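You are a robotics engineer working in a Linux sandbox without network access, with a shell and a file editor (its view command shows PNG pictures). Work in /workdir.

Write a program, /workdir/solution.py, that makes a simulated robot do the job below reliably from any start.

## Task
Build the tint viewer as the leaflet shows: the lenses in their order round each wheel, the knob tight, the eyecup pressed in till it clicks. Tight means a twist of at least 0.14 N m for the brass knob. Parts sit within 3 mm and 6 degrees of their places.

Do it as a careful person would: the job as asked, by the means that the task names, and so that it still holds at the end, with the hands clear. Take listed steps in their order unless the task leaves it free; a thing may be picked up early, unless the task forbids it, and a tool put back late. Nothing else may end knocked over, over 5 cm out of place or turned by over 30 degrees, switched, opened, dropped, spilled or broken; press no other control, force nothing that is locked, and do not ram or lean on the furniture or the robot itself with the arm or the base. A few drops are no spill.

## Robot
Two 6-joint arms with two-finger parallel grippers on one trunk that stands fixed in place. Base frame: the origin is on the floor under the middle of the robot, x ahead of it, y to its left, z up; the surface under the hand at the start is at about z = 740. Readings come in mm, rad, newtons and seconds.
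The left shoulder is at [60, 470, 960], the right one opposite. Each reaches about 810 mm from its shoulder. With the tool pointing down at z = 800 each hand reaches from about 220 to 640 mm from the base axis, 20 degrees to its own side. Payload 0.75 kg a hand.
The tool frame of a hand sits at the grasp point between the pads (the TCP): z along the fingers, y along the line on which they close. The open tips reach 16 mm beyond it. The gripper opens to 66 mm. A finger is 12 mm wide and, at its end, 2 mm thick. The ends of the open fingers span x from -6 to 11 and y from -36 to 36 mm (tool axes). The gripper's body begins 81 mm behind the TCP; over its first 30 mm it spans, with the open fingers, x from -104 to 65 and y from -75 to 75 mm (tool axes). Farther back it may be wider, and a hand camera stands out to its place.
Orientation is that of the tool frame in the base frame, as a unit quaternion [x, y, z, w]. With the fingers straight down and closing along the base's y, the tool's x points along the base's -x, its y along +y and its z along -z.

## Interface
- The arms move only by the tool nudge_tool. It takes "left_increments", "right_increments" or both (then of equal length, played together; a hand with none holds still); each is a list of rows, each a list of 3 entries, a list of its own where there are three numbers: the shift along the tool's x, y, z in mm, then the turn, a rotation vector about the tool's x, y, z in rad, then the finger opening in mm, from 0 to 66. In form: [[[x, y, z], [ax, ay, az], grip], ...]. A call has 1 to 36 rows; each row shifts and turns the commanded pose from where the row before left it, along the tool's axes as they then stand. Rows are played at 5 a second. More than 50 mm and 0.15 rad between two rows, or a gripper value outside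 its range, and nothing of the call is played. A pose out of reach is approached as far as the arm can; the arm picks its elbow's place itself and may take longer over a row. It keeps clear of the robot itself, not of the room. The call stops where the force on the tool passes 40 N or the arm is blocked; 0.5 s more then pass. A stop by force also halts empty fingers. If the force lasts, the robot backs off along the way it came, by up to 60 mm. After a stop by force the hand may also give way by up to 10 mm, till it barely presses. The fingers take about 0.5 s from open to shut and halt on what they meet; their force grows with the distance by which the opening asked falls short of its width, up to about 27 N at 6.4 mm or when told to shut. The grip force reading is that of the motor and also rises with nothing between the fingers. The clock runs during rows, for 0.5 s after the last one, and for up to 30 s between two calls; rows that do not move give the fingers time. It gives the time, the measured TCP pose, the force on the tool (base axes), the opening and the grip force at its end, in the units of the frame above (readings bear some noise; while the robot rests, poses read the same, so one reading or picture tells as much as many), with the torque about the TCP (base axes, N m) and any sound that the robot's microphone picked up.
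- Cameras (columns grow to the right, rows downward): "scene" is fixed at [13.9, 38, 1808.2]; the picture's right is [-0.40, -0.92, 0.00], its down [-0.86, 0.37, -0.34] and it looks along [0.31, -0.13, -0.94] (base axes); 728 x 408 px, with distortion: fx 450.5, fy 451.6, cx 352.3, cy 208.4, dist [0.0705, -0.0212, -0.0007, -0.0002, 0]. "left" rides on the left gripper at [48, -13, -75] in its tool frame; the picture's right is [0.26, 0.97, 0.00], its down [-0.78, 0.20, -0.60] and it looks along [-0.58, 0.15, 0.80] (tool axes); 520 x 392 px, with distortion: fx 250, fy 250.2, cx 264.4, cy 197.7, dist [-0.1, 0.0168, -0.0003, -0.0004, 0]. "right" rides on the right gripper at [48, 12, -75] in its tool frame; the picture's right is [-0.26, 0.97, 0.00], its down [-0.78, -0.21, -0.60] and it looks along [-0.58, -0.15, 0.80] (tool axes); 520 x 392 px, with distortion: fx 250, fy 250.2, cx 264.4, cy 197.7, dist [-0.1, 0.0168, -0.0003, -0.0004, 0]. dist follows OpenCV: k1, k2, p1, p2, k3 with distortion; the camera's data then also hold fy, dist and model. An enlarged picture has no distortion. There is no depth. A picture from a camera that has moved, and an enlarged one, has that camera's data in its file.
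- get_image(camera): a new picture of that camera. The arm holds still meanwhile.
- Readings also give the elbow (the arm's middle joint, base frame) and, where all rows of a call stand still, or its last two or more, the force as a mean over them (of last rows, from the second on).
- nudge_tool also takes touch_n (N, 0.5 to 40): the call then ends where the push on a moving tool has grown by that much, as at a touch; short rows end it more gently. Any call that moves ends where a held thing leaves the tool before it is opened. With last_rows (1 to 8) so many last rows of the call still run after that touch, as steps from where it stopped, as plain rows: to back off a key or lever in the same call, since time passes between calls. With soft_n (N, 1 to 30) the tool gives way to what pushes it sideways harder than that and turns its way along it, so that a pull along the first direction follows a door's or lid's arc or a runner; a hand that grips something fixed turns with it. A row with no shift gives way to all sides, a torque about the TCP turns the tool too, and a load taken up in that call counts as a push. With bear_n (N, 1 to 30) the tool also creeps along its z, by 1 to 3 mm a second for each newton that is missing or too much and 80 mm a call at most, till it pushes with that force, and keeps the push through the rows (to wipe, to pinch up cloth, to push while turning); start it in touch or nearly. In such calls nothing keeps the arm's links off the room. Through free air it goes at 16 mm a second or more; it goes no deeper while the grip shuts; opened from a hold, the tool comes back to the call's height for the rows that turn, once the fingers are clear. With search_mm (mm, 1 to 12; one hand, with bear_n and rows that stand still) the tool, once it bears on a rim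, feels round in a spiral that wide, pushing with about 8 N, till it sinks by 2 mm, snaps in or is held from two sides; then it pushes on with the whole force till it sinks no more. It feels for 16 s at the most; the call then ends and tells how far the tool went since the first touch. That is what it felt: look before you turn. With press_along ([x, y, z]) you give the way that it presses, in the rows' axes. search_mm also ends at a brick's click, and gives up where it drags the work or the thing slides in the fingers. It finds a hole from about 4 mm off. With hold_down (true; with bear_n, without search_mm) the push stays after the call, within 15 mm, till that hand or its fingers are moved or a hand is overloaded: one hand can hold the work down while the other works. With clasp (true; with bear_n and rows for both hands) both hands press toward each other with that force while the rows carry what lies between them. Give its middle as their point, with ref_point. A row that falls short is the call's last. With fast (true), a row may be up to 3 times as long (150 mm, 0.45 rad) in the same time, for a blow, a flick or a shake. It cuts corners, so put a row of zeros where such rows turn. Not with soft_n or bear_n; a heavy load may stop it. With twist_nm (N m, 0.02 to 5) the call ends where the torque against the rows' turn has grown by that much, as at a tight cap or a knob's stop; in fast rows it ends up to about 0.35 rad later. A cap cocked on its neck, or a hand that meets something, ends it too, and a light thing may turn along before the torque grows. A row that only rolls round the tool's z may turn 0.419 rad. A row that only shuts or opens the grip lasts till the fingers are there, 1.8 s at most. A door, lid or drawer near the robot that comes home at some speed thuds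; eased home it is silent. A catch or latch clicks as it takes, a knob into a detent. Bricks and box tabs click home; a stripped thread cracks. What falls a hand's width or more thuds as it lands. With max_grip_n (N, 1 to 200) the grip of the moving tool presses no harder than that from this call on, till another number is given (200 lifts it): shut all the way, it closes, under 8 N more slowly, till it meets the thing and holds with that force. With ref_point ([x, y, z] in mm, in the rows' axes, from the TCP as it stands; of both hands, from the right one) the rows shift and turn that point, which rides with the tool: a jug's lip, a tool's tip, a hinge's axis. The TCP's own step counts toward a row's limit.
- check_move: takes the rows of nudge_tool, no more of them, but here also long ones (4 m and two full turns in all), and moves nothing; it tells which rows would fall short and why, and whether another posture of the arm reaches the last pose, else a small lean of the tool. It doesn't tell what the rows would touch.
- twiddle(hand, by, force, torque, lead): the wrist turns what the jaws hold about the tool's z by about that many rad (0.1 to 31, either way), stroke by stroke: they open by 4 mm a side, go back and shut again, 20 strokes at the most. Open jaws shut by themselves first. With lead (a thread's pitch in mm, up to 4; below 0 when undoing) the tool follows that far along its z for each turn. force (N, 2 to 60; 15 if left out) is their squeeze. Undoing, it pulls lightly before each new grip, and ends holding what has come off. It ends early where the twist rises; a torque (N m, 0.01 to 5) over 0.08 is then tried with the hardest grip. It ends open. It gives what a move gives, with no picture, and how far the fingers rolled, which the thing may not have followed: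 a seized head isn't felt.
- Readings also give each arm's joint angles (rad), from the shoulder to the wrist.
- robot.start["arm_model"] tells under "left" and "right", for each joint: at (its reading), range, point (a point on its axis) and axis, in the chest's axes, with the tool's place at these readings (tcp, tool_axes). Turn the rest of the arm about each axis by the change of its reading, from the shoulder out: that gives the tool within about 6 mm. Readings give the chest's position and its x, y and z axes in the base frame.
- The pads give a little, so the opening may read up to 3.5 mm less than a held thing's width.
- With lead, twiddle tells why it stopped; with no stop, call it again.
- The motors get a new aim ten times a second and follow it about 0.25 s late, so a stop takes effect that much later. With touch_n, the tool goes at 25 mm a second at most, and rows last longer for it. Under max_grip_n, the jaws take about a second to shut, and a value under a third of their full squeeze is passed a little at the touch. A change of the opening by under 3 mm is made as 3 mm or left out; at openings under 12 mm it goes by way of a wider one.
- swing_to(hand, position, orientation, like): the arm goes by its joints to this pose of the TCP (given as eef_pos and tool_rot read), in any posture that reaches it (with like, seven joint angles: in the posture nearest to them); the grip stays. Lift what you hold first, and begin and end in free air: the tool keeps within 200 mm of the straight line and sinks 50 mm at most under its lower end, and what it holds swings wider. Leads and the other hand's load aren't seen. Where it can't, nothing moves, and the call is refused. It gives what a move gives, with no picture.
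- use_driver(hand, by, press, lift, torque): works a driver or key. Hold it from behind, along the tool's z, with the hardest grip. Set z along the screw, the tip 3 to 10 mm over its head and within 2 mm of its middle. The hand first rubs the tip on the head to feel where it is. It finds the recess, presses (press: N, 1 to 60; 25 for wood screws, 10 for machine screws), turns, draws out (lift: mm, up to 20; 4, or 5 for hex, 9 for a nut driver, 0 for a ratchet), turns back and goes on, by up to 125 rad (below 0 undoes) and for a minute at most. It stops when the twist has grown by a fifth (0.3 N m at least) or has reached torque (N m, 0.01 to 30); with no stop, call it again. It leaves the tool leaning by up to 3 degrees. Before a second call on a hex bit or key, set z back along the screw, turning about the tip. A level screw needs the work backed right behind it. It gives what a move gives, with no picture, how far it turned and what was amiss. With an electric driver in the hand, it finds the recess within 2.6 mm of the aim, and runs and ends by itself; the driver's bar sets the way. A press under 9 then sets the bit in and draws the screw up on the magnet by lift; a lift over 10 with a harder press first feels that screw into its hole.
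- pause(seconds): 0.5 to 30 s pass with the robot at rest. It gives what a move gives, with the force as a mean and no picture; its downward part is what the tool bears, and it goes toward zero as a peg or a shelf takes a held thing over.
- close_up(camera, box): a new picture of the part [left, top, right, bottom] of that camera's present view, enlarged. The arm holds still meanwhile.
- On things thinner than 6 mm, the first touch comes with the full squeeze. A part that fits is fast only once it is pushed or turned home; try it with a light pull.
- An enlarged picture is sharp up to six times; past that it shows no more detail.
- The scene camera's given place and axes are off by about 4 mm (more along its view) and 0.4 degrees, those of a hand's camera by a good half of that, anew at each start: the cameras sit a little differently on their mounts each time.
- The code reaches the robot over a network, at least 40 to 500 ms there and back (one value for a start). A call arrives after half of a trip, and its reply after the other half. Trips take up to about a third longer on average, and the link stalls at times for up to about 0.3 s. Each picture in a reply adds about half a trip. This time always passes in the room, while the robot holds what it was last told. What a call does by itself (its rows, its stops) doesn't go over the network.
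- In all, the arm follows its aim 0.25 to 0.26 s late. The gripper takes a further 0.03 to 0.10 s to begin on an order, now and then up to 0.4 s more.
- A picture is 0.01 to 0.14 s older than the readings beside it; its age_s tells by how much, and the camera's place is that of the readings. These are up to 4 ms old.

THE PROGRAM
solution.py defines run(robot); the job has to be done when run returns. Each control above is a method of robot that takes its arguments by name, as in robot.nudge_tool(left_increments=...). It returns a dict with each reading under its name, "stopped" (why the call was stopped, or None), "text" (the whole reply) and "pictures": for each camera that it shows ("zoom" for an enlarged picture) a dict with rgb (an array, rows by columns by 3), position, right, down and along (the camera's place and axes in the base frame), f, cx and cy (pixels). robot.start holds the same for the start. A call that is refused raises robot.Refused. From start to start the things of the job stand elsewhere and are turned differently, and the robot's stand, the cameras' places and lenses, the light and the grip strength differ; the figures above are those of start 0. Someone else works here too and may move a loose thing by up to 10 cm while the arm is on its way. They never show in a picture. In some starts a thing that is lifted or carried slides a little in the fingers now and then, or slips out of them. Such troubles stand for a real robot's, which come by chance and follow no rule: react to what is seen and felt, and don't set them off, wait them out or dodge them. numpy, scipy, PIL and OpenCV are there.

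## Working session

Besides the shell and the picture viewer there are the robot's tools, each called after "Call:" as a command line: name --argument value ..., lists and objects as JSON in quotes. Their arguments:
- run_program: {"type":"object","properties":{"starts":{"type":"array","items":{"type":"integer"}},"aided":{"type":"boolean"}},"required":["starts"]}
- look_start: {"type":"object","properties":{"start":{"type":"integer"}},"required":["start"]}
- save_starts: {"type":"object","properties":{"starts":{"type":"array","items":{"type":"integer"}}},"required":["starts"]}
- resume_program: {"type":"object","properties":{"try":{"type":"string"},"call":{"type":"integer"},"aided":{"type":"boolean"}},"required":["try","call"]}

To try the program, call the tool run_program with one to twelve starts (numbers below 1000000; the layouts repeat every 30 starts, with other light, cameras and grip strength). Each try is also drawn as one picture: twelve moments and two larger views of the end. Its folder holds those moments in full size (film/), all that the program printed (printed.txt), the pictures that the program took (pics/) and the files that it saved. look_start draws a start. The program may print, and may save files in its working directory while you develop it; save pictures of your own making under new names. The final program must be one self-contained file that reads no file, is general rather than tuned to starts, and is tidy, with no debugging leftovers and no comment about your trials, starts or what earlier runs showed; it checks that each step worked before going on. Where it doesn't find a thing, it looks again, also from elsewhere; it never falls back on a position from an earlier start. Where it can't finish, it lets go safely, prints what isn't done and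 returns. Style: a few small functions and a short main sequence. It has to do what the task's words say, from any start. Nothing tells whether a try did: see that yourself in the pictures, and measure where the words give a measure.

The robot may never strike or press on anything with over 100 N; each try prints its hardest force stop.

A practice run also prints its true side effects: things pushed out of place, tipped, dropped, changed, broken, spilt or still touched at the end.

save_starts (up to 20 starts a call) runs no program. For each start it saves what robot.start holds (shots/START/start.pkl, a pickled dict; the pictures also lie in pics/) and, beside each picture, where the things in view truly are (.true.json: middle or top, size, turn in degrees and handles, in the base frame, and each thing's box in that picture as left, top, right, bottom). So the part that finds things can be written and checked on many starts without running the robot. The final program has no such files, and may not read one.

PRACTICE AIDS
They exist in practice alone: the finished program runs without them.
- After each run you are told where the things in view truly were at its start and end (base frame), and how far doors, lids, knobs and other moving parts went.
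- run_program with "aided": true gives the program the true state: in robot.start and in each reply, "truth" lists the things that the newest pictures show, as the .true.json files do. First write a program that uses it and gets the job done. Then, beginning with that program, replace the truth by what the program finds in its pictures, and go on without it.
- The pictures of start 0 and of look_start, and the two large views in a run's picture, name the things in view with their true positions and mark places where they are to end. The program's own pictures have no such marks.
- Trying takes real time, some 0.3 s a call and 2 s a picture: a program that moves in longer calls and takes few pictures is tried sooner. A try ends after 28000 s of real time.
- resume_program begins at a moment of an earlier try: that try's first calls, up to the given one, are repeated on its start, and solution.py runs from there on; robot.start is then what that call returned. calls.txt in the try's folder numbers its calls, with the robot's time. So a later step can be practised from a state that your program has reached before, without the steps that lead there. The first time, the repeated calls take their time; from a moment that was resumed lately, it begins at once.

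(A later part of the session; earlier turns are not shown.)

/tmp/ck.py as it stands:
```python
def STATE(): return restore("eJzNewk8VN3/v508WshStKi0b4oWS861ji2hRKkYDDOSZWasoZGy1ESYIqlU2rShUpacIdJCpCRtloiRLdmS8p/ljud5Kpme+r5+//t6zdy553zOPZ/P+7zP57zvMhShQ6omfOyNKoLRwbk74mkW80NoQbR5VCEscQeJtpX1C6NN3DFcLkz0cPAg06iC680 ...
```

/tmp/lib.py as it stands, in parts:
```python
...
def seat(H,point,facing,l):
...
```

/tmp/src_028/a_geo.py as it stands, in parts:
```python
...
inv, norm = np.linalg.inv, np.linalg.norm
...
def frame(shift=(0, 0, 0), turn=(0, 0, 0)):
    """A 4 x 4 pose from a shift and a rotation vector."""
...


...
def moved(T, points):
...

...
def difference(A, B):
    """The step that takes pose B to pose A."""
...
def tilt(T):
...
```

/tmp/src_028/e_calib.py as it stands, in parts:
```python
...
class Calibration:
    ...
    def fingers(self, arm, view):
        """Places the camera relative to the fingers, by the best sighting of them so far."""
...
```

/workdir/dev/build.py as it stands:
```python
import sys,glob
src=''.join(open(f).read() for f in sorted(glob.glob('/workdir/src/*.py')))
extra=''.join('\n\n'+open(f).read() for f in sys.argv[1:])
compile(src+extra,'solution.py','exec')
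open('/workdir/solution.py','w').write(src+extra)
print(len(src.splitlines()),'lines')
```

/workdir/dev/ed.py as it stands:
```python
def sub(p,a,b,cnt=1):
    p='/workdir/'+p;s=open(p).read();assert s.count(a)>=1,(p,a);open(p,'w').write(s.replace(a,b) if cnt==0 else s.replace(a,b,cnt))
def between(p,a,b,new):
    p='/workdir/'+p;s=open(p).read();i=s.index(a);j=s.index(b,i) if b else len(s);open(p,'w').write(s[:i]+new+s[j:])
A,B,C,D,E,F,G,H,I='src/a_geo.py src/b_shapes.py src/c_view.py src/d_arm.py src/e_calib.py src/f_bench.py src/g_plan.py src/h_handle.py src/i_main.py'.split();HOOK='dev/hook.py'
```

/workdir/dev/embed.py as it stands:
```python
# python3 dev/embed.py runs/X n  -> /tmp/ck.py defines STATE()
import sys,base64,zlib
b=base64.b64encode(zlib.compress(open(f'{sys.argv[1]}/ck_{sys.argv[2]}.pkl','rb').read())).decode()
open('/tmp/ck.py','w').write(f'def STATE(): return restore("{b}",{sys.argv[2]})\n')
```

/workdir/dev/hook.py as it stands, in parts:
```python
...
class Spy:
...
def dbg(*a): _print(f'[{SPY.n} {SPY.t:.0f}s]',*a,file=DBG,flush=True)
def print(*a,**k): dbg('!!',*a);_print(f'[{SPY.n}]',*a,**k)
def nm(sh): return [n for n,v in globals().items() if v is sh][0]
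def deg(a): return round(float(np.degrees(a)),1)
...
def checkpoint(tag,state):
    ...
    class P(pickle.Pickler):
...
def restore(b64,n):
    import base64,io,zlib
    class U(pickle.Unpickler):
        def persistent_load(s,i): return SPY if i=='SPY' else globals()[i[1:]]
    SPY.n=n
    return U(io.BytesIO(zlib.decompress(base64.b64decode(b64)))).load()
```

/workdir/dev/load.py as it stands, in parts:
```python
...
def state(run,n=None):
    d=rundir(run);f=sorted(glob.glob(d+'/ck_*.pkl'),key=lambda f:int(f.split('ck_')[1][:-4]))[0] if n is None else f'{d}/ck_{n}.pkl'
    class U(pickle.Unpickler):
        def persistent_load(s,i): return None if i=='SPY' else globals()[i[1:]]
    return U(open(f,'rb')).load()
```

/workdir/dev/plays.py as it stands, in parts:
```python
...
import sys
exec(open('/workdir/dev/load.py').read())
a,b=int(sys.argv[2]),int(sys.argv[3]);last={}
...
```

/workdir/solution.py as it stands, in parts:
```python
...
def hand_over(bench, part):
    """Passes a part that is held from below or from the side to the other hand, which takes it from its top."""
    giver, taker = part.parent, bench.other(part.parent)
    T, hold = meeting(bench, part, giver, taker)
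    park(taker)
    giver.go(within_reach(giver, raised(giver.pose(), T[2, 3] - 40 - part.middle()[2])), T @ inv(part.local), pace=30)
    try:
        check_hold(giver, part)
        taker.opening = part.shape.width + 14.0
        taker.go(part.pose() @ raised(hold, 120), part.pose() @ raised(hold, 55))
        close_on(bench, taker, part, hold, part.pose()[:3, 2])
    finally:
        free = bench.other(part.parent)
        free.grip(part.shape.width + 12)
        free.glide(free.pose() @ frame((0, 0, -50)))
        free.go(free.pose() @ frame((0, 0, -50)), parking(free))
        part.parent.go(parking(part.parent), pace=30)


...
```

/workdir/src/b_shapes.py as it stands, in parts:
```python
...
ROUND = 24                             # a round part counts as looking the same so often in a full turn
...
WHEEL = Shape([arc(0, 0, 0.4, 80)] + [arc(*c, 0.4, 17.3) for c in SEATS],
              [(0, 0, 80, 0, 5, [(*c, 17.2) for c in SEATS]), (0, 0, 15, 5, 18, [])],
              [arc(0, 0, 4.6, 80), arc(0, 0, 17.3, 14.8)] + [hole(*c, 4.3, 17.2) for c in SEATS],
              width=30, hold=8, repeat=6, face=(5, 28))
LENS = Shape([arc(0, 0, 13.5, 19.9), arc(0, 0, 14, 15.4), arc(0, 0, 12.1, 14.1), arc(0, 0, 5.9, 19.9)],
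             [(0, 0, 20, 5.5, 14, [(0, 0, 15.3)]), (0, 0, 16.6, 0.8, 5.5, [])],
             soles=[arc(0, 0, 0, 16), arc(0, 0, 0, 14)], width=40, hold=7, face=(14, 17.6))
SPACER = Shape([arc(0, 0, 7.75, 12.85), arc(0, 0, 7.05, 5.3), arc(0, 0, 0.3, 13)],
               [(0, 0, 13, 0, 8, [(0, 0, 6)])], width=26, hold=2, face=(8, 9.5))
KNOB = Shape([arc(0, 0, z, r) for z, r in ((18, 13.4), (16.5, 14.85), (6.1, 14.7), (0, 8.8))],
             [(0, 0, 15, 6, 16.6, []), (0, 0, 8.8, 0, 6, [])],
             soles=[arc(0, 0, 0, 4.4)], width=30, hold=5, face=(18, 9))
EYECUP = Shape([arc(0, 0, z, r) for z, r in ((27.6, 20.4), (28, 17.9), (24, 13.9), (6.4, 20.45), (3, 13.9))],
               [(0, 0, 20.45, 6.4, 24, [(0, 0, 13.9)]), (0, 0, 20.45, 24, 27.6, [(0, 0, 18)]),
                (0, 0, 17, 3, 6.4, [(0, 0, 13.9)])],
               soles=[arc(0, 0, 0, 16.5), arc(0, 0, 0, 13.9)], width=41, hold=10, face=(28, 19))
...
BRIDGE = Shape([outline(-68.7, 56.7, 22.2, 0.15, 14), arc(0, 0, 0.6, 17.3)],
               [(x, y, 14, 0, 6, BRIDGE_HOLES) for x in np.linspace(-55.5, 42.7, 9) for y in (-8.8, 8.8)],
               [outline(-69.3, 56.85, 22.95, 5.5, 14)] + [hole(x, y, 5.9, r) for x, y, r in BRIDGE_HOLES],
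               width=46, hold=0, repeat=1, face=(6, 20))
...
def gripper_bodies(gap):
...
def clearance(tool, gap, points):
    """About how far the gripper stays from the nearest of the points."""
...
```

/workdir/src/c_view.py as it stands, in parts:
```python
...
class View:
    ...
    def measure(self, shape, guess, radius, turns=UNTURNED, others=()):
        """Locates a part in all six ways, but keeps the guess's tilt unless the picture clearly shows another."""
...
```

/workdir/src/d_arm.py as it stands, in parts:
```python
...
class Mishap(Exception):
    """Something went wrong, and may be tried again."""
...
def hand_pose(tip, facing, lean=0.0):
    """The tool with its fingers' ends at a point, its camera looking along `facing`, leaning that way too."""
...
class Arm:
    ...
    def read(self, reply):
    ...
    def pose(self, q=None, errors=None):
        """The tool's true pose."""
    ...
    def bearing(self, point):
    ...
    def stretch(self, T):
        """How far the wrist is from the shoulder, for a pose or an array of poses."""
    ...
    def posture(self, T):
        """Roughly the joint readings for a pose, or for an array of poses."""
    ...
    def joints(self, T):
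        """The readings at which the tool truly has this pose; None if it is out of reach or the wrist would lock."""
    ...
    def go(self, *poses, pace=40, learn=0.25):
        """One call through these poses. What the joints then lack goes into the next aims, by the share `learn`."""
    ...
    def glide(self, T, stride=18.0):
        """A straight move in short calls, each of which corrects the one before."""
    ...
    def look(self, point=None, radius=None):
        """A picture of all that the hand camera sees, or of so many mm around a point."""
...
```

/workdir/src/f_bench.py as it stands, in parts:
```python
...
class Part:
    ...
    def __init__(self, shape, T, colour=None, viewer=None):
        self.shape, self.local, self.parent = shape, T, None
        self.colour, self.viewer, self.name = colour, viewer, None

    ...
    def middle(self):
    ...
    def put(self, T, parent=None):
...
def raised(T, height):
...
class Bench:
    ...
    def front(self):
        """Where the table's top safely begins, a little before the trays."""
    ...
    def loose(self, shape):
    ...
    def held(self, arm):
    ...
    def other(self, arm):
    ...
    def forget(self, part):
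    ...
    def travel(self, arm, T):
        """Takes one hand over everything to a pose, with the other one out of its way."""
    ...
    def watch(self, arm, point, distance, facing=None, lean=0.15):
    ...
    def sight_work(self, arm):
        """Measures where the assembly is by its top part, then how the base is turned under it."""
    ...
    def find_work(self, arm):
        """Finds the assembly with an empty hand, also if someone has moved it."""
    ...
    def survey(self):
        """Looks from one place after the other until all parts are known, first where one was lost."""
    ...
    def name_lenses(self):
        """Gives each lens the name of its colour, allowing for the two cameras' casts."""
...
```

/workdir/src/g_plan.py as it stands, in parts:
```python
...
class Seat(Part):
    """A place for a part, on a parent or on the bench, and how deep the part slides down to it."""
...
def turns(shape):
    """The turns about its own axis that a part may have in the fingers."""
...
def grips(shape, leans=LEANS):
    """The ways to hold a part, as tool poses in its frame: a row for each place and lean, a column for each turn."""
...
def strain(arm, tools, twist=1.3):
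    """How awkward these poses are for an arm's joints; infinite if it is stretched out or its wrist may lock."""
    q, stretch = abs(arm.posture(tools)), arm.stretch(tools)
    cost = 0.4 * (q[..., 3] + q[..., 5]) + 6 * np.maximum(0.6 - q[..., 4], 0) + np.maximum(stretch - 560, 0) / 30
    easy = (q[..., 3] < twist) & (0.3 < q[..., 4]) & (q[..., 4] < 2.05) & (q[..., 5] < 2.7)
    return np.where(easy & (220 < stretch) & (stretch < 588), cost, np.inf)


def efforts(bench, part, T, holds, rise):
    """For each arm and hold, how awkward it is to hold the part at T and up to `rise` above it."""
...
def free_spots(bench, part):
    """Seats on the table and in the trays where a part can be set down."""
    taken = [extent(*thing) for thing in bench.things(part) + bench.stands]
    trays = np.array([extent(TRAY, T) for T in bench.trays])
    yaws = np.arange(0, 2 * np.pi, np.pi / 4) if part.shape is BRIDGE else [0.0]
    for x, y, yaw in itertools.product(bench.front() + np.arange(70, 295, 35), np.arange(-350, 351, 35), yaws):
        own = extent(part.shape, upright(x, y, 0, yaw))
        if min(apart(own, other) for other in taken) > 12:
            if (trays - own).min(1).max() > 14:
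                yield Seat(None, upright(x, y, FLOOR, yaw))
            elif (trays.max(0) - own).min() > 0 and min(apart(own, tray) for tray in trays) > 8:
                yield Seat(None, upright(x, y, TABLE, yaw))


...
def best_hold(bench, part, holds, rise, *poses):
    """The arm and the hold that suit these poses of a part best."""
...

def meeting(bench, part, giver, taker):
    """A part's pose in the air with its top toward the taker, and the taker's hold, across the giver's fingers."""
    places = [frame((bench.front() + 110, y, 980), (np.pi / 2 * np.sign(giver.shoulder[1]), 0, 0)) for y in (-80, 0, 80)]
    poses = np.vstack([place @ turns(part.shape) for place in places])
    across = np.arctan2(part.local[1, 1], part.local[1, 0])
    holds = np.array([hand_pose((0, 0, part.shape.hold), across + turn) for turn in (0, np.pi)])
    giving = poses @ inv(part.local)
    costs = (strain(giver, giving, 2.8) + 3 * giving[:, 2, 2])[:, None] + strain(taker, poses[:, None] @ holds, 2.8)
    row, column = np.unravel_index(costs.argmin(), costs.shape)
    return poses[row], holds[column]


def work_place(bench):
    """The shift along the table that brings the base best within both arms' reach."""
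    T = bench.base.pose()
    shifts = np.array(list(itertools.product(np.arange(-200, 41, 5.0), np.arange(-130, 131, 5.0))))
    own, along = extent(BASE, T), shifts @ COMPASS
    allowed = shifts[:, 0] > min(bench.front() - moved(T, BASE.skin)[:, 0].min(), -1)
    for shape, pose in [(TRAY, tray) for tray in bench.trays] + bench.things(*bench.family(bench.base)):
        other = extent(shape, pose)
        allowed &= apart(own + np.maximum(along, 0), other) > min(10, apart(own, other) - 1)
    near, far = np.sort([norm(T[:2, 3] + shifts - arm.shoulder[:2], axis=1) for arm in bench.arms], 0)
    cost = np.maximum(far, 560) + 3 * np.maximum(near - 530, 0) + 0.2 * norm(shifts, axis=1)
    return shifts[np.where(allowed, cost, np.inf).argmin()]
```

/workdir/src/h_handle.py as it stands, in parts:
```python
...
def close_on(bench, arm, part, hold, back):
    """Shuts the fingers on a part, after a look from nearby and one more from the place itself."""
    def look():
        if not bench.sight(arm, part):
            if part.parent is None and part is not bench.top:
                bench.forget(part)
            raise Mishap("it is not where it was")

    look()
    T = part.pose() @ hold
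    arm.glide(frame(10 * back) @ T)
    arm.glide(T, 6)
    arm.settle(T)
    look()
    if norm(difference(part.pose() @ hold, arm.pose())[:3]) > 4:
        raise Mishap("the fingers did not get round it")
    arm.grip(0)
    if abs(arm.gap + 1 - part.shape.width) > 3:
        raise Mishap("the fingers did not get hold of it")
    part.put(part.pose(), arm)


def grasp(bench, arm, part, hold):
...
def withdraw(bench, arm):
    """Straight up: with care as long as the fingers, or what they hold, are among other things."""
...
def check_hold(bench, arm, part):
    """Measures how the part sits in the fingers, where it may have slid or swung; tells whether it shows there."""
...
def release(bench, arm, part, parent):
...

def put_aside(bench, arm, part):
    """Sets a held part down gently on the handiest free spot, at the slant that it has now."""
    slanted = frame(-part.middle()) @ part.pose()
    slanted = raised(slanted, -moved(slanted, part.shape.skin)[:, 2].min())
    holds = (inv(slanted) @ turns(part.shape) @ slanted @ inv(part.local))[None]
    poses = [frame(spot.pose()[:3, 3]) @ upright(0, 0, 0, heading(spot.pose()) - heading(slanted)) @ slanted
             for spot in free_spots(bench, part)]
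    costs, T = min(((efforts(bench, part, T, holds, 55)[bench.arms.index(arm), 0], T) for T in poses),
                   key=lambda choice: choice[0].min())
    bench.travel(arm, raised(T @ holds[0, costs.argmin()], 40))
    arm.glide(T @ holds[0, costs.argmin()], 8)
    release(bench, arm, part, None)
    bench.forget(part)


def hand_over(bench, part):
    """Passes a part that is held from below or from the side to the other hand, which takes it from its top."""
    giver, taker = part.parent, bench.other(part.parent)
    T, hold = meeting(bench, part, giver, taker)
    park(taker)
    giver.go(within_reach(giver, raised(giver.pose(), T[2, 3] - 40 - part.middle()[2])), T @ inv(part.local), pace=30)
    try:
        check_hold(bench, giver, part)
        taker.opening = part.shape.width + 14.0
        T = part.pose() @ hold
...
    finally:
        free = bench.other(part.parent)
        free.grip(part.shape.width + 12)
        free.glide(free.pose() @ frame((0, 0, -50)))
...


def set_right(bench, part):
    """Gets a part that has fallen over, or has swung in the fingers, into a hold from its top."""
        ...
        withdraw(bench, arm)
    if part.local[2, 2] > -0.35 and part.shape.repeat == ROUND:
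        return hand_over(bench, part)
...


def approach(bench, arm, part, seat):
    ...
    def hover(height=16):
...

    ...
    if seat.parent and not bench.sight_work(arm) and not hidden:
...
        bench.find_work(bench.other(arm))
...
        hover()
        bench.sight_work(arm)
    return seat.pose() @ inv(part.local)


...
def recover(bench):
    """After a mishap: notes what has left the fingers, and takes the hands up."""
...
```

```bash
cd /workdir && cat > /tmp/e.py <<'EOF'
exec(open('/workdir/dev/ed.py').read())
sub(H,'''        bench.find_work(bench.other(arm))
        raise Mishap("the base is not where it was")
''','''        expected = seat.pose()
        bench.find_work(bench.other(arm))
        if norm(difference(seat.pose(), expected)[:2]) > 15:
            raise Mishap("the base has been moved")
        hover()
        bench.sight_work(arm)
''')
sub(H,'''        taker.go(part.pose() @ raised(hold, 120), part.pose() @ raised(hold, 55))
        close_on(bench, taker, part, hold, part.pose()[:3, 2])
''','''        T = part.pose() @ hold
        taker.go(T @ frame((0, 0, -120)), T @ frame((0, 0, -55)))
        close_on(bench, taker, part, hold, -T[:3, 2])
''')
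EOF
python3 /tmp/e.py
cat > /tmp/t.py <<'EOF'
def rev_meeting(bench, part, giver, taker):
    places = [frame((bench.front() + 110, y, 980), (-np.pi / 2 * np.sign(giver.shoulder[1]), 0, 0)) for y in (-80, 0, 80)]
    poses = np.vstack([place @ turns(part.shape) for place in places])
    across = np.arctan2(part.local[1, 1], part.local[1, 0])
    h = min(2 * part.shape.middle[2] - 2.5, part.shape.hold + 10)
    closing = inv(part.local)[:3, 1]
    across = np.arctan2(closing[1], closing[0])
    holds = np.array([hand_pose((0, 0, h), across + turn, np.pi) for turn in (0, np.pi)])
    giving = poses @ inv(part.local)
    costs = strain(giver, giving, 2.8)[:, None] + strain(taker, poses[:, None] @ holds, 2.8)
    row, column = np.unravel_index(costs.argmin(), costs.shape)
    dbg('rev meeting', costs.min(), poses[row][:3, 3])
    return poses[row], holds[column]
def test(robot):
    global meeting
    bench, res = STATE(); fwd = meeting
    bench.name_lenses()
    for shape, name in ((KNOB, None), (LENS, 'cream'), (EYECUP, None), (LENS, 'red')):
        try:
            part = [p for p in bench.loose(shape) if p.name == name][0]
            checkpoint('flip ' + nm(shape), (bench, res))
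            arm, hold = best_hold(bench, part, grips(shape, [0, 0.07, 0.14, 0.21]), 55, part.pose())
            grasp(bench, arm, part, hold); withdraw(bench, arm)
            meeting = rev_meeting
            hand_over(bench, part)
            meeting = fwd
            arm = part.parent
            T = frame(part.middle(), (np.pi, 0, 0))
            arm.go(hand_pose((340, 0.55 * arm.shoulder[1], 900), 0))
            check_hold(bench, arm, part)
            put_aside(bench, arm, part)
            p = part.middle()
            dbg('put down at', p, 'tilt', deg(tilt(part.pose())))
            for d, f, l in ((200, 0.5, 0.0), (200, -0.5, 0.3)):
                bench.watch(arm, p, d, arm.bearing(p) + f, l); v = arm.look(p, 32); dbg('  view', v.measure(shape, part.pose(), 12)[1])
            checkpoint('rescue ' + nm(shape), (bench, res))
            bench.survey(); bench.name_lenses()
            part = bench.parts[-1]
            dbg('found', nm(part.shape), part.name, part.middle(), deg(tilt(part.pose())))
            set_right(bench, part)
            arm = part.parent
            arm.go(hand_pose((340, 0.55 * arm.shoulder[1], 900), 0))
            check_hold(bench, arm, part)
            put_aside(bench, arm, part)
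            bench.survey(); bench.name_lenses()
            print('righted', nm(shape), deg(tilt(bench.parts[-1].pose())))
        except (Mishap, Unfinished) as m:
            print(nm(shape), m); meeting = fwd
            recover(bench)
            for a in bench.arms:
                if bench.held(a): put_aside(bench, a, bench.held(a))
EOF
python3 - <<'EOF'
exec(open('/workdir/dev/load.py').read())
bench,res=state('028_start3',140)
for shape in (KNOB,LENS,EYECUP,SPACER):
  part=bench.loose(shape)[0];T0=part.pose()
  for lean in (np.pi,np.pi*11/12,np.pi/2,-np.pi/2,1.3):
    for g,t in (bench.arms,bench.arms[::-1]):
      hold=grips(shape,[lean])[0,5];part.parent=g;part.local=inv(hold)
      T,h=meeting(bench,part,g,t)
      qg,qt=g.joints(T@hold),t.joints(T@h)
      pts=np.vstack([a*s+b*(1-s) for body in gripper_bodies(shape.width) for a in body for b in body for s in np.linspace(0,.5,6)])
      if shape is KNOB or g is bench.arms[0]: print(shape.width,round(lean,2),g.side,T[:3,3],qg,qt,'dot',round(float(hold[:3,1]@h[:3,1]),2),'clear',round(clearance(h,shape.width+14,moved(hold,pts)),1))
  part.put(T0)
EOF
```

```text
30 3.14 left [364.25 -80.   980.  ] [ 0.86  0.65  1.58  2.17  0.94 -1.37] [0.54 0.39 2.1  1.93 1.25 0.04] dot 0.0 clear 9.0
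30 3.14 right [364.25 -80.   980.  ] [0.58 0.41 2.06 1.97 1.22 0.04] [ 0.83  0.61  1.65  2.17  0.98 -1.39] dot 0.0 clear 9.0
30 2.88 left [364.25 -80.   980.  ] [ 0.81  0.67  1.39  1.69  0.95 -1.22] [ 0.54  0.39  2.1   1.93  1.25 -0.22] dot 0.0 clear 9.0
30 2.88 right [364.25  80.   980.  ] [ 0.83  0.67  1.39  1.64  0.93 -1.26] [ 0.51  0.39  2.1   1.98  1.27 -0.17] dot 0.0 clear 9.0
30 1.57 left [364.25  80.   980.  ] [ 0.93  0.55  1.   -0.02  1.6  -0.62] [ 0.85  0.62  1.65  2.12  0.96 -0.92] dot 0.0 clear 1.3
30 1.57 right [364.25 -80.   980.  ] [ 0.95  0.56  1.   -0.06  1.59 -0.67] [ 0.83  0.62  1.65  2.17  0.98 -0.87] dot 0.0 clear 1.3
30 -1.57 left [364.25  80.   980.  ] [ 0.93  0.53  1.03 -0.02  1.59  2.52] [ 0.85  0.62  1.65  2.12  0.96 -0.92] dot 0.0 clear -4.0
30 -1.57 right [364.25 -80.   980.  ] [ 0.95  0.54  1.03 -0.07  1.58  2.47] [ 0.83  0.62  1.65  2.17  0.98 -0.87] dot 0.0 clear -4.0
30 1.3 left [364.25  80.   980.  ] [ 1.08  0.64  0.9  -0.38  1.73 -0.47] [ 0.85  0.62  1.65  2.12  0.96 -1.18] dot 0.0 clear -14.2
30 1.3 right [364.25 -80.   980.  ] [ 1.1   0.65  0.89 -0.42  1.71 -0.52] [ 0.83  0.61  1.65  2.17  0.98 -1.13] dot 0.0 clear -14.2
40 3.14 left [364.25 -80.   980.  ] [ 0.85  0.64  1.59  2.17  0.95 -1.37] [0.53 0.38 2.11 1.93 1.25 0.04] dot 0.0 clear 9.0
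40 2.88 left [364.25 -80.   980.  ] [ 0.81  0.66  1.4   1.69  0.95 -1.22] [ 0.53  0.38  2.11  1.93  1.25 -0.22] dot 0.0 clear 9.0
40 1.57 left [364.25  80.   980.  ] [ 0.93  0.55  1.   -0.02  1.6  -0.62] [ 0.84  0.61  1.66  2.12  0.96 -0.92] dot 0.0 clear 6.0
40 -1.57 left [364.25  80.   980.  ] [ 0.93  0.54  1.03 -0.02  1.6   2.52] [ 0.84  0.61  1.66  2.12  0.96 -0.92] dot 0.0 clear -9.0
40 1.3 left [364.25  80.   980.  ] [ 1.08  0.65  0.89 -0.38  1.73 -0.47] [ 0.84  0.61  1.66  2.12  0.96 -1.18] dot 0.0 clear -14.2
41 3.14 left [364.25 -80.   980.  ] [ 0.86  0.66  1.56  2.17  0.93 -1.36] [0.52 0.38 2.11 1.92 1.26 0.04] dot 0.0 clear 9.0
41 2.88 left [364.25 -80.   980.  ] [ 0.82  0.68  1.37  1.69  0.94 -1.21] [ 0.52  0.38  2.11  1.92  1.26 -0.22] dot 0.0 clear 9.0
41 1.57 left [364.25  80.   980.  ] [ 0.94  0.57  0.97 -0.02  1.61 -0.61] [ 0.84  0.61  1.67  2.12  0.97 -0.92] dot 0.0 clear 5.5
41 -1.57 left [364.25  80.   980.  ] [ 0.93  0.55  1.   -0.02  1.61  2.52] [ 0.84  0.61  1.67  2.12  0.97 -0.92] dot 0.0 clear -9.5
41 1.3 left [364.25  80.   980.  ] [ 1.08  0.67  0.86 -0.38  1.75 -0.47] [ 0.84  0.61  1.67  2.12  0.97 -1.18] dot 0.0 clear -14.2
26 3.14 left [364.25 -80.   980.  ] [ 0.84  0.63  1.61  2.17  0.96 -1.38] [0.54 0.39 2.1  1.94 1.25 0.04] dot 0.0 clear 9.0
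26 2.88 left [364.25 -80.   980.  ] [ 0.8   0.65  1.43  1.7   0.96 -1.24] [ 0.54  0.39  2.1   1.94  1.25 -0.22] dot 0.0 clear 8.6
26 1.57 left [364.25  80.   980.  ] [ 0.93  0.53  1.03 -0.02  1.59 -0.62] [ 0.85  0.62  1.64  2.12  0.95 -0.91] dot 0.0 clear 0.5
26 -1.57 left [364.25  80.   980.  ] [ 0.92  0.52  1.06 -0.02  1.58  2.51] [ 0.85  0.62  1.64  2.12  0.95 -0.91] dot 0.0 clear -2.0
26 1.3 left [364.25  80.   980.  ] [ 1.07  0.63  0.93 -0.38  1.71 -0.47] [ 0.85  0.62  1.64  2.12  0.95 -1.17] dot 0.0 clear -14.2
```

```bash
cd /workdir && cat > /tmp/e.py <<'EOF'
exec(open('/workdir/dev/ed.py').read())
between(G,'def meeting(','def work_place(','''def resting_place(bench, arm, part):
    """The tool's pose that sets a held part down on the handiest free spot, as level as the hand can hold it."""
    attitudes = [hand_pose((0, 0, 0), 0, lean) @ part.local for lean in np.arange(-0.7, 0.95, 0.05)]
    for slanted in sorted(attitudes, key=lambda T: -abs(T[2, 2]) - 0.2 * T[2, 2])[::2]:
        points = moved(slanted, part.shape.skin)
        slanted = frame(-np.r_[moved(slanted, part.shape.middle)[:2], points[:, 2].min()]) @ slanted
        holds = (inv(slanted) @ turns(part.shape) @ slanted @ inv(part.local))[None]
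        poses = [spot.pose() @ slanted for spot in free_spots(bench, part)]
        costs = np.array([efforts(bench, part, T, holds, 40)[bench.arms.index(arm), 0] for T in poses])
        if costs.min(initial=np.inf) < 30:
            spot, turn = np.unravel_index(costs.argmin(), costs.shape)
            return poses[spot] @ holds[0, turn]
    raise Mishap("there is no place to set it down")


def meeting(bench, part, giver, taker):
    """A part's pose in the air with its top toward the taker, and the taker's hold, across the giver's fingers."""
    poses = frame((bench.front() + 110, 0, 980), (np.pi / 2 * np.sign(giver.shoulder[1]), 0, 0)) @ turns(part.shape)
    across = np.arctan2(part.local[1, 1], part.local[1, 0])
    holds = np.array([hand_pose((0, 0, part.shape.hold), across + turn) for turn in (0, np.pi)])
    costs = strain(giver, poses @ inv(part.local), 2.8)[:, None] + strain(taker, poses[:, None] @ holds, 2.8)
    row, column = np.unravel_index(costs.argmin(), costs.shape)
    return poses[row], holds[column]


''')
between(H,'def put_aside(','def hand_over(','''def put_aside(bench, arm, part):
    """Sets a held part down gently; it has to be looked for again, as it may settle some other way."""
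    T = resting_place(bench, arm, part)
    bench.travel(arm, raised(T, 25))
    arm.glide(T, 8)
    release(bench, arm, part, None)
    bench.forget(part)


''')
sub(H,'held from below or from the side to','held from below to')
sub(H,'part.local[2, 2] > -0.35 and','part.local[2, 2] > 0.6 and')
EOF
python3 /tmp/e.py && python3 - <<'EOF'
exec(open('/workdir/dev/load.py').read())
import time
bench,res=state('028_start3',140)
for shape in (KNOB,LENS,EYECUP,SPACER,BRIDGE,WHEEL):
  part=bench.loose(shape)[0];T0=part.pose()
  for lean in (0,0.6,np.pi,2.3,np.pi/2,-np.pi/2)[:6 if shape.repeat==ROUND else 2]:
      g=bench.arms[0];t=bench.arms[1]
      hold=grips(shape,[lean])[0,1];part.parent=g;part.local=inv(hold);t0=time.time()
      try:
        T=resting_place(bench,g,part);P=T@part.local
        print(shape.width,round(lean,2),P[:3,3].round(),'tilt',round(tilt(P),2),g.joints(T),'%.1f s'%(time.time()-t0),end=' ')
      except Mishap as m: print(shape.width,lean,m,'%.1f s'%(time.time()-t0),end=' ')
      if lean>2:
        T,h=meeting(bench,part,g,t);pts=np.vstack([a*s+b*(1-s) for body in gripper_bodies(shape.width) for a in body for b in body for s in np.linspace(0,.5,6)])
        print(g.joints(T@hold),t.joints(T@h),round(clearance(h,shape.width+14,moved(hold,pts)),1),end='')
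      print()
  part.put(T0)
EOF
python3 dev/embed.py runs/028_start3 140; python3 dev/build.py dev/hook.py /tmp/ck.py /tmp/t.py
```

```text
30 0 [464. 140. 745.] tilt 0.0 [ 0.69  0.85  1.23 -0.02  1.06 -0.07] 0.2 s 
30 0.6 [534.  -0. 740.] tilt 0.0 [ 0.73  1.05  0.98  0.32  0.57 -0.53] 0.1 s 
30 3.14 [464. 140. 763.] tilt 3.14 [ 0.69  0.86  1.23 -0.02  1.06 -0.07] 0.2 s [ 0.73  0.51  1.85  2.12  1.09 -1.43] [0.71 0.49 1.91 2.06 1.11 0.07] 9.0
30 2.3 [534.  -1. 760.] tilt 3.0 None 0.2 s [ 0.69  0.73  1.02  1.01  1.47 -0.7 ] [ 0.71  0.49  1.91  2.06  1.11 -0.19] 7.7
30 1.57 [459. 137. 750.] tilt 0.67 [ 1.01  0.91  1.42 -1.1   1.12  2.22] 0.2 s 
30 -1.57 [469. 145. 753.] tilt 0.87 [0.44 1.04 1.02 0.64 1.41 1.03] 0.1 s 
40 0 [464. 140. 745.] tilt 0.0 [ 0.69  0.85  1.23 -0.02  1.07 -0.07] 0.2 s 
40 0.6 [534.  -0. 740.] tilt 0.0 [ 0.73  1.04  0.98  0.32  0.57 -0.53] 0.1 s 
40 3.14 [394. 210. 759.] tilt 3.14 [ 0.67  0.59  1.77 -0.02  0.79 -0.09] 0.2 s [ 0.72  0.5   1.86  2.12  1.1  -1.44] [0.71 0.48 1.92 2.06 1.11 0.07] 9.0
40 2.3 [394. 209. 762.] tilt 3.0 [0.34 0.65 1.92 1.02 0.85 0.85] 0.1 s [ 0.69  0.73  1.02  1.01  1.47 -0.71] [ 0.71  0.48  1.92  2.06  1.11 -0.19] 9.0
40 1.57 [398. 211. 755.] tilt 0.67 [ 0.42  1.03  1.12  0.51  1.75 -2.55] 0.1 s 
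40 -1.57 [399. 207. 757.] tilt 0.87 [0.63 1.05 0.98 0.05 1.82 0.13] 0.1 s 
41 0 [464. 140. 745.] tilt 0.0 [ 0.69  0.84  1.23 -0.02  1.07 -0.07] 0.2 s 
41 0.6 [534.  -0. 740.] tilt 0.0 [ 0.73  1.04  0.98  0.32  0.58 -0.52] 0.1 s 
41 3.14 [464. 140. 773.] tilt 3.14 [ 0.69  0.85  1.23 -0.02  1.07 -0.07] 0.2 s [ 0.74  0.52  1.83  2.13  1.08 -1.43] [0.7  0.48 1.93 2.05 1.12 0.07] 9.0
41 2.3 [463. 139. 775.] tilt 3.0 [0.44 1.04 1.02 0.64 1.41 1.03] 0.1 s [ 0.7   0.75  0.99  1.01  1.47 -0.69] [ 0.7   0.48  1.92  2.05  1.12 -0.19] 9.0
41 1.57 [469. 148. 755.] tilt 0.67 [ 0.38  0.97  1.24  0.93  1.3  -2.14] 0.1 s 
41 -1.57 [459. 131. 758.] tilt 0.87 [ 0.93  1.06  0.95 -0.65  1.49 -0.96] 0.1 s 
26 0 [464. 140. 745.] tilt 0.0 [ 0.69  0.86  1.23 -0.02  1.06 -0.07] 0.2 s 
26 0.6 [534.  -0. 740.] tilt 0.0 [ 0.73  1.06  0.98  0.32  0.57 -0.53] 0.1 s 
26 3.14 [464. 140. 753.] tilt 3.14 [ 0.69  0.86  1.23 -0.02  1.06 -0.07] 0.2 s [ 0.71  0.5   1.88  2.11  1.11 -1.44] [0.72 0.49 1.9  2.06 1.1  0.07] 9.0
26 2.3 [534.  -1. 750.] tilt 3.0 None 0.1 s [ 0.68  0.71  1.05  1.02  1.47 -0.72] [ 0.72  0.49  1.9   2.06  1.1  -0.19] 6.2
26 1.57 [ 322. -174.  748.] tilt 0.67 None 0.1 s 
26 -1.57 [466. 142. 755.] tilt 0.87 [0.44 1.04 1.02 0.64 1.41 1.03] 0.1 s 
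46 0 [534. -37. 784.] tilt 0.9 None 5.4 s 
46 0.6 [534. -36. 757.] tilt 0.3 None 2.2 s 
30 0 there is no place to set it down 0.6 s 
30 0.6 there is no place to set it down 0.7 s 
1570 lines
```

```bash
cd /workdir && python3 - <<'EOF'
exec(open('/workdir/dev/load.py').read())
bench,res=state('028_start3',140)
g=bench.arms[0];print(g.limits,g.errors[:6])
rng=np.random.default_rng(0);bad=[];n=0;D=[]
for i in range(6000):
    g=bench.arms[i%2]
    T=hand_pose((rng.uniform(280,620),rng.uniform(-500,500),rng.uniform(745,900)),rng.uniform(-np.pi,np.pi),rng.uniform(-.7,.9))
    if np.isfinite(strain(g,T)):
        n+=1;q=g.joints(T)
        if q is None: bad.append((g.side,g.posture(T),g.stretch(T)))
        else: D.append(q-g.posture(T))
print(n,len(bad),abs(np.array(D)).max(0))
for b in bad[:12]:print(b)
EOF
```

```text
[[-3.05  3.05]
 [-1.82  1.22]
 [ 0.03  3.11]
 [-3.05  3.05]
 [-1.83  2.2 ]
 [-3.05  3.05]] [-0.   -0.    0.    0.01 -0.01 -0.02]
2032 4 [0.02 0.02 0.05 0.05 0.04 0.06]
('right', array([ 0.59,  1.18,  0.71,  0.81,  1.38, -1.84]), np.float64(586.5768398334276))
('left', array([ 1.11,  1.2 ,  0.76, -0.44,  1.85,  2.59]), np.float64(581.8441754863247))
('right', array([ 0.82,  1.19,  0.69, -0.06,  1.86, -0.03]), np.float64(587.7067766437939))
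('right', array([ 0.56,  1.2 ,  0.74, -0.79,  1.6 ,  2.1 ]), np.float64(583.6301462964344))
```

```bash
cd /workdir && cat > /tmp/e.py <<'EOF'
exec(open('/workdir/dev/ed.py').read())
sub(G,'easy = (q[..., 3] < twist) & (0.3 < q[..., 4]) & (q[..., 4] < 2.05) & (q[..., 5] < 2.7)','easy = (q < (2.7, 1.15, 3, twist, 2.05, 2.7)).all(-1) & (q[..., 4] > 0.3)')
sub(G,'np.arange(70, 295, 35)','np.arange(70, 330, 35)')
sub(G,'''    for x, y, yaw in itertools.product(''','''    if part.shape.repeat < ROUND:
        yield Seat(None, part.origin)
    for x, y, yaw in itertools.product(''')
sub(F,'self.shape, self.local, self.parent = shape, T, None','self.shape, self.local, self.origin, self.parent = shape, T, T, None')
sub(G,'''    """Seats on the table and in the trays where a part can be set down."""''','''    """Seats on the table and in the trays where a part can be set down; a big one may go back to where it lay."""''')
sub(HOOK,'''    return U(io.BytesIO(zlib.decompress(base64.b64decode(b64)))).load()''','''    st=U(io.BytesIO(zlib.decompress(base64.b64decode(b64)))).load()
    for p in st[0].parts: p.origin=getattr(p,'origin',p.pose())
    return st''')
sub('dev/load.py',"    return U(open(f,'rb')).load()","    st=U(open(f,'rb')).load()\n    for p in st[0].parts: p.origin=getattr(p,'origin',p.pose())\n    return st")
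EOF
python3 /tmp/e.py && python3 - <<'EOF'
exec(open('/workdir/dev/load.py').read())
import time
bench,res=state('028_start3',140)
for shape in (KNOB,SPACER,BRIDGE,WHEEL):
  part=bench.loose(shape)[0];T0=part.pose()
  for lean in (0,0.6,2.3,np.pi/2,-np.pi/2)[:6 if shape.repeat==ROUND else 2]:
      g=bench.arms[0];t=bench.arms[1]
      hold=grips(shape,[lean])[0,1];part.parent=g;part.local=inv(hold);t0=time.time()
      try:
        T=resting_place(bench,g,part);P=T@part.local
        print(shape.width,round(lean,2),P[:3,3].round(),'tilt',round(tilt(P),2),g.joints(T),'%.1f s'%(time.time()-t0))
      except Mishap as m: print(shape.width,lean,m,'%.1f s'%(time.time()-t0))
  part.put(T0)
EOF
python3 dev/embed.py runs/028_start3 140; python3 dev/build.py dev/hook.py /tmp/ck.py /tmp/t.py
```

```text
30 0 [464. 140. 745.] tilt 0.0 [ 0.69  0.85  1.23 -0.02  1.06 -0.07] 0.2 s
30 0.6 [534.  -0. 740.] tilt 0.0 [ 0.73  1.05  0.98  0.32  0.57 -0.53] 0.2 s
30 2.3 [464. 139. 765.] tilt 3.0 [0.43 0.93 1.26 0.76 1.17 1.1 ] 0.2 s
30 1.57 [459. 137. 750.] tilt 0.67 [ 1.01  0.91  1.42 -1.1   1.12  2.22] 0.1 s
30 -1.57 [469. 145. 753.] tilt 0.87 [0.44 1.04 1.02 0.64 1.41 1.03] 0.2 s
26 0 [464. 140. 745.] tilt 0.0 [ 0.69  0.86  1.23 -0.02  1.06 -0.07] 0.2 s
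26 0.6 [534.  -0. 740.] tilt 0.0 [ 0.73  1.06  0.98  0.32  0.57 -0.53] 0.2 s
26 2.3 [464. 140. 755.] tilt 3.0 [0.43 0.94 1.26 0.76 1.17 1.09] 0.1 s
26 1.57 [462. 139. 753.] tilt 0.67 [ 1.01  0.91  1.42 -1.1   1.12  2.22] 0.1 s
26 -1.57 [466. 142. 755.] tilt 0.87 [0.44 1.04 1.02 0.64 1.41 1.03] 0.1 s
46 0 [551.  85. 771.] tilt 0.3 [ 0.74  1.05  0.79 -0.25  1.09  0.85] 2.6 s
46 0.6 [550.  85. 754.] tilt 0.0 [ 0.8   0.96  1.14 -0.69  0.73  1.27] 0.4 s
30 0 [535. 231. 745.] tilt 0.0 [ 0.47  0.88  1.17 -0.02  1.1  -0.03] 0.0 s
30 0.6 [535. 231. 745.] tilt 0.0 [ 0.29  0.74  1.59  0.87  0.69 -1.68] 0.0 s
1572 lines
```

Call:
resume_program --try "028_start3" --call 140

```text
start 3: the program ran to its end; ended at 1973 s after 603 calls; force stops 0; side effects: none; picture: runs/029_start3/film.png
truly, at the start (base frame, mm): tint viewer base middle [520.0, -65.0, 787.0], turned -84.0 degrees; white spacer middle [339.0, 84.0, 755.0], turned -90.0 degrees; white spacer middle [409.0, 84.0, 755.0], turned -90.0 degrees; white spacer middle [339.0, -244.0, 755.0], turned -90.0 degrees; lens wheel middle [533.0, 230.0, 754.0], turned -90.0 degrees; red tint lens middle [407.0, -374.0, 752.0], turned -90.0 degrees; orange tint lens middle [337.0, 282.0, 752.0], turned -90.0 degrees; yellow tint lens middle [337.0, -306.0, 752.0], turned -90.0 degrees; green tint lens middle [407.0, 146.0, 752.0], turned -90.0 degrees; brown tint lens middle [337.0, 214.0, 752.0], turned -90.0 degrees; grey tint lens middle [399.0, -452.0, 752.0], turned 118.0 degrees; lens wheel middle [533.0, -390.0, 754.0], turned -90.0 degrees; blue tint lens middle [407.0, 282.0, 752.0], turned -90.0 degrees; teal tint lens middle [337.0, -442.0, 752.0], turned -90.0 degrees; cream tint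 lens middle [407.0, 214.0, 752.0], turned -90.0 degrees; pink tint lens middle [407.0, -306.0, 752.0], turned -90.0 degrees
truly, at the end (base frame, mm): tint viewer base middle [379.0, -58.0, 787.0], turned -95.0 degrees; white spacer middle [339.0, 84.0, 755.0], turned -90.0 degrees; white spacer middle [409.0, 84.0, 755.0], turned -90.0 degrees; white spacer middle [339.0, -244.0, 755.0], turned -90.0 degrees; lens wheel middle [533.0, 230.0, 754.0], turned -90.0 degrees; red tint lens middle [394.0, 209.0, 752.0], turned 147.0 degrees; orange tint lens middle [337.0, 282.0, 752.0], turned -90.0 degrees; yellow tint lens middle [337.0, -306.0, 752.0], turned -90.0 degrees; green tint lens middle [407.0, 146.0, 752.0], turned -90.0 degrees; brown tint lens middle [337.0, 214.0, 752.0], turned -90.0 degrees; grey tint lens middle [399.0, -452.0, 752.0], turned 118.0 degrees; lens wheel middle [533.0, -390.0, 754.0], turned -90.0 degrees; blue tint lens middle [407.0, 282.0, 752.0], turned -90.0 degrees; teal tint lens middle [337.0, -442.0, 752.0], turned -90.0 degrees; cream tint lens middle [571.0, -279.0, 752.0], turned 150.0 degrees; pink tint lens middle [407.0, -306.0, 752.0], turned -90.0 degrees
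[324] KNOB the right arm cannot reach [608.  31. 827.]
[510] LENS the right arm cannot reach [606.  29. 827.]
[670] EYECUP it is not where it was
[739] LENS it is not where it was
[743] real 1835 s, cpu 827 s
```

```bash
cd /workdir && cut -c1-140 runs/029_start3/dbg.txt | grep -v "settle" | head -150
```

```text
[140 0s] == checkpoint flip KNOB
[142 212s]   sight KNOB [ 0.4  0.1 -0.6] [ 0. -0. -0.] 0.89
[148 219s]   sight KNOB [ 0.   0.3 -0.5] [ 0.  0. -0.] 0.89
[149 220s]   grip 0 gap 29.2 [0.1 0.3 0. ] [ 0.1  0.  -0. ]
[150 222s] rev meeting 2.200517638078432 [364.25 -80.   980.  ]
[152 228s]   hold True [-0.6  0.3 -0. ] [ 0.   0.1 -0. ] 0.87 gap 29.2
[154 234s]   sight KNOB [-0.8  3.1 -0.6] [-0.3  0.   4.1] 0.75
[160 240s]   sight KNOB [ 0.2 -1.1  0.5] [-0.   0.   0.1] 0.62
[161 242s]   grip 0 gap 28.9 [ 0.4 -0.4 -0.2] [-0.1  0.   0.1]
[162 243s]   grip 42 gap 42.1 [ 1.1 -0.5 -1.1] [-0.1  0.  -0.3]
[169 259s]   hold True [-0.8  1.3 -5.8] [ 1.9  5.2 -0.3] 0.71 gap 28.9
[175 274s]   grip 39 gap 38.9 [ 1.  -0.2 -0.7] [-0.2 -0.4 -0. ]
[177 277s] put down at [464.35 139.76 753.68] tilt 178.3
[179 280s]   view 0.638095238095238
[181 284s]   view 0.4594594594594595
[181 284s] == checkpoint rescue KNOB
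[185 296s] inspect KNOB [467. 138. 748.] 0.55 
[187 302s] inspect KNOB [653. -77. 748.] 0.33 
[189 308s] inspect KNOB [655. -39. 748.] 0.3 
[194 327s] inspect KNOB [451. 119. 764.] 0.51 
[196 333s] inspect KNOB [ 253. -129.  772.] 0.54 
[198 338s] inspect KNOB [ 267. -175.  772.] 0.42 
[203 357s] inspect KNOB [461. 143. 746.] 0.58 
[205 364s] inspect KNOB [681.  38. 748.] 0.55 
[207 370s] inspect KNOB [674.  66. 748.] 0.48 
[212 390s] inspect KNOB [460. 132. 769.] 0.64 
[214 397s] inspect KNOB [ 245. -235.  775.] 0.65 
[216 402s] inspect KNOB [265. -60. 769.] 0.42 
[221 421s] inspect KNOB [459. 153. 746.] 0.54 
[223 427s] inspect KNOB [536. 231. 762.] 0.45 
[225 433s] inspect KNOB [673. -89. 760.] 0.47 
[230 454s] inspect KNOB [246. 156. 772.] 0.52 
[232 458s] inspect KNOB [246. 133. 772.] 0.49 
[234 465s] inspect KNOB [ 249. -275.  772.] 0.57 
[239 482s] inspect KNOB [466. 137. 748.] 0.62 
[241 488s] inspect KNOB [270. -27. 754.] 0.46 
[243 495s] inspect KNOB [535. 127. 751.] 0.65 
[248 513s] inspect KNOB [ 669. -197.  760.] 0.43 
[250 518s] inspect KNOB [ 663. -142.  760.] 0.44 
[252 523s] inspect KNOB [ 664. -166.  760.] 0.38 
[257 542s] inspect KNOB [467. 144. 748.] 0.57 
[259 549s] inspect KNOB [ 652. -130.  748.] 0.37 
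[261 555s] inspect KNOB [662. -75. 748.] 0.41 
[266 574s] inspect KNOB [ 670. -195.  760.] 0.42 
[268 580s] inspect KNOB [ 679. -142.  760.] 0.45 
[270 586s] inspect KNOB [691. -74. 760.] 0.41 
[275 606s] inspect KNOB [467. 134. 751.] 0.61 
[277 613s] inspect KNOB [252. 255. 754.] 0.56 
[279 621s] inspect KNOB [555. 134. 748.] 0.4 
[284 639s] inspect KNOB [ 265. -363.  754.] 0.48 
[286 646s] inspect KNOB [ 324. -466.  754.] 0.37 
[288 652s] inspect KNOB [ 243. -291.  757.] 0.61 
[292 668s] inspect KNOB [463. 137. 746.] 0.6 
[294 674s] inspect KNOB [563.  32. 757.] 0.44 
[296 680s] inspect KNOB [527.  39. 757.] 0.4 
[300 695s] inspect KNOB [ 267. -188.  754.] 0.59 
[302 700s] inspect KNOB [ 267. -247.  754.] 0.64 
[304 706s] inspect KNOB [ 267. -218.  754.] 0.65 
[309 725s] inspect KNOB [466. 143. 745.] 0.56 
[311 731s] inspect KNOB [692. 134. 748.] 0.65 
[313 738s] inspect KNOB [537. 234. 763.] 0.39 
[318 754s] inspect KNOB [ 533. -392.  762.] 0.23 
[320 759s] inspect KNOB [ 314. -295.  751.] 0.49 
[322 764s] inspect KNOB [ 311. -340.  751.] 0.41 
[324 772s] !! KNOB the right arm cannot reach [608.  31. 827.]
[328 782s] == checkpoint flip LENS
[331 789s]   sight LENS [-0.5 -0.   0. ] [0. 0. 0.] 0.93
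[337 795s]   sight LENS [-0.1 -0.  -0.4] [-0.  0. -0.] 0.91
[338 796s]   grip 0 gap 38.3 [0.3 0.1 0.2] [-0.1 -0.   0.1]
[339 798s] rev meeting 2.2238097959110257 [364.25 -80.   980.  ]
[341 804s]   hold True [0.3 0.2 0.8] [-0.  -0.1 -0. ] 0.91 gap 38.3
[343 809s]   sight LENS [-0.  -2.7 -0.9] [ 0.  -0.   0.4] 0.92
[349 816s]   sight LENS [-0.1 -0.   0.3] [ 0.   0.  -0.1] 0.82
[350 817s]   grip 0 gap 38.3 [ 1.2  0.  -0.1] [-0.   0.  -0.4]
[351 819s]   grip 52 gap 52.4 [ 0.9 -0.1 -0.7] [-0.1  0.4  0.3]
[358 834s]   hold True [ 2.3  0.3 -0.7] [-0.   0.  -0.1] 0.81 gap 38.3
[364 845s]   grip 49 gap 49.4 [-1.2 -0.6 -2.8] [-0.1  0.3 -0.1]
[366 848s] put down at [ 568.72 -280.04  750.19] tilt 179.7
[368 852s]   view 0.8726114649681529
[370 856s]   view 0.8972602739726028
[370 856s] == checkpoint rescue LENS
[374 876s] inspect KNOB [ 574. -280.  745.] 0.5 
[376 881s] inspect LENS [ 782. -245.  752.] 0.66 
[378 888s] inspect LENS [709. -90. 755.] 0.45 
[382 913s] inspect KNOB [450. 119. 764.] 0.48 
[384 920s] inspect LENS [ 262. -167.  770.] 0.68 + [ 243. -142.  754.] tilt 110.1
[386 926s] inspect KNOB [ 546. -273.  778.] 0.52 
[388 932s] inspect KNOB [ 250. -134.  772.] 1.0 
[392 947s] inspect KNOB [ 575. -282.  746.] 0.49 
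[394 953s] inspect KNOB [ 709. -260.  751.] 0.51 
[396 959s] inspect KNOB [684. -63. 751.] 0.4 
[400 974s] inspect KNOB [459. 132. 769.] 0.54 
[402 980s] inspect KNOB [ 265. -234.  769.] 0.35 
[404 987s] inspect KNOB [456.  95. 779.] 0.44 
[408 1004s] inspect KNOB [ 568. -278.  745.] 0.49 
[410 1010s] inspect KNOB [ 789. -310.  754.] 0.54 
[412 1016s] inspect KNOB [ 668. -283.  754.] 0.28 
[416 1032s] inspect KNOB [246. 165. 772.] 0.49 
[418 1037s] inspect KNOB [246. 138. 772.] 0.52 
[420 1043s] inspect KNOB [ 249. -273.  772.] 0.47 
[425 1060s] inspect KNOB [466. 137. 748.] 0.53 
[427 1066s] inspect KNOB [270. -37. 754.] 0.42 
[429 1073s] inspect KNOB [547. 130. 751.] 0.65 
[434 1090s] inspect KNOB [ 565. -282.  745.] 0.52 
[436 1096s] inspect KNOB [ 662. -200.  760.] 0.47 
[438 1102s] inspect KNOB [ 663. -142.  760.] 0.49 
[443 1120s] inspect KNOB [467. 144. 748.] 0.57 
[445 1128s] inspect KNOB [ 651. -130.  748.] 0.34 
[447 1134s] inspect KNOB [656. -64. 748.] 0.32 
[452 1153s] inspect KNOB [ 652. -189.  747.] 0.5 
[454 1159s] inspect KNOB [ 566. -279.  745.] 0.53 
[456 1166s] inspect KNOB [ 683. -122.  760.] 0.46 
[461 1184s] inspect KNOB [467. 134. 751.] 0.63 
[463 1191s] inspect KNOB [252. 258. 754.] 0.58 
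[465 1198s] inspect KNOB [566. 120. 760.] 0.51 
[470 1217s] inspect KNOB [ 565. -285.  745.] 0.53 
[472 1224s] inspect KNOB [ 266. -367.  754.] 0.39 
[474 1228s] inspect KNOB [ 266. -340.  754.] 0.46 
[478 1245s] inspect KNOB [463. 137. 746.] 0.64 
[480 1252s] inspect KNOB [269. -97. 754.] 0.62 
[482 1259s] inspect KNOB [539.  32. 757.] 0.43 
[486 1274s] inspect KNOB [ 267. -188.  754.] 0.6 
[488 1279s] inspect KNOB [ 267. -245.  754.] 0.34 
[490 1284s] inspect KNOB [ 268. -229.  754.] 0.56 
[495 1302s] inspect KNOB [464. 144. 745.] 0.55 
[497 1309s] inspect KNOB [692. 129. 748.] 0.68 
[499 1315s] inspect KNOB [537. 239. 748.] 0.34 
[504 1332s] inspect KNOB [ 567. -279.  745.] 0.48 
[506 1337s] inspect KNOB [ 530. -387.  763.] 0.27 
[508 1342s] inspect KNOB [ 314. -289.  751.] 0.4 
[510 1349s] !! LENS the right arm cannot reach [606.  29. 827.]
[514 1359s] == checkpoint flip EYECUP
[516 1362s]   sight EYECUP [-0.4 -0.2  0.1] [ 0. -0. -0.] 0.95
[522 1368s]   sight EYECUP [-0.1 -0.1 -0.3] [ 0. -0.  0.] 0.97
[523 1370s]   grip 0 gap 39.4 [ 0.3  0.5 -0.4] [ 0.1 -0.2  0. ]
[524 1372s] rev meeting 2.1949186346092016 [364.25 -80.   980.  ]
[526 1379s]   hold True [0.3 0.2 0.1] [0.1 0.1 0.1] 0.93 gap 39.4
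[528 1384s]   sight EYECUP [-0.3  1.9 -0.2] [-0.  0.  0.] 0.77
[534 1390s]   sight EYECUP [ 0.4 -0.3  0.4] [-0.   0.   0.2] 0.76
[535 1392s]   grip 0 gap 39.4 [ 0.1 -0.6  0.1] [-0.3  0.2 -0. ]
[536 1393s]   grip 53 gap 53.5 [ 0.3 -0.6 -0.7] [-0.1  0.1 -0.2]
[543 1409s]   hold True [-0.1  0.7 -0.4] [-0.  -0.1 -0.1] 0.73 gap 39.4
[548 1418s]   grip 50 gap 50.5 [ 0.2  0.1 -0. ] [ 0.1 -0.1  0. ]
[550 1421s] put down at [466.42 137.45 767.72] tilt 179.0
[552 1424s]   view 0.7731481481481481
[554 1428s]   view 0.5068493150684932
[554 1428s] == checkpoint rescue EYECUP
[558 1449s] inspect KNOB [491. 126. 754.] 0.53 
[560 1453s] inspect EYECUP [463. 140. 746.] 0.66 + [466. 138. 768.] tilt 174.3
[562 1461s] inspect KNOB [663. -61. 748.] 0.49 
```

```bash
cd /workdir; python3 dev/show.py 029_start3 "c[154,179,181,343,368,370,528,552,554]" 3 1
```

```text
225
```

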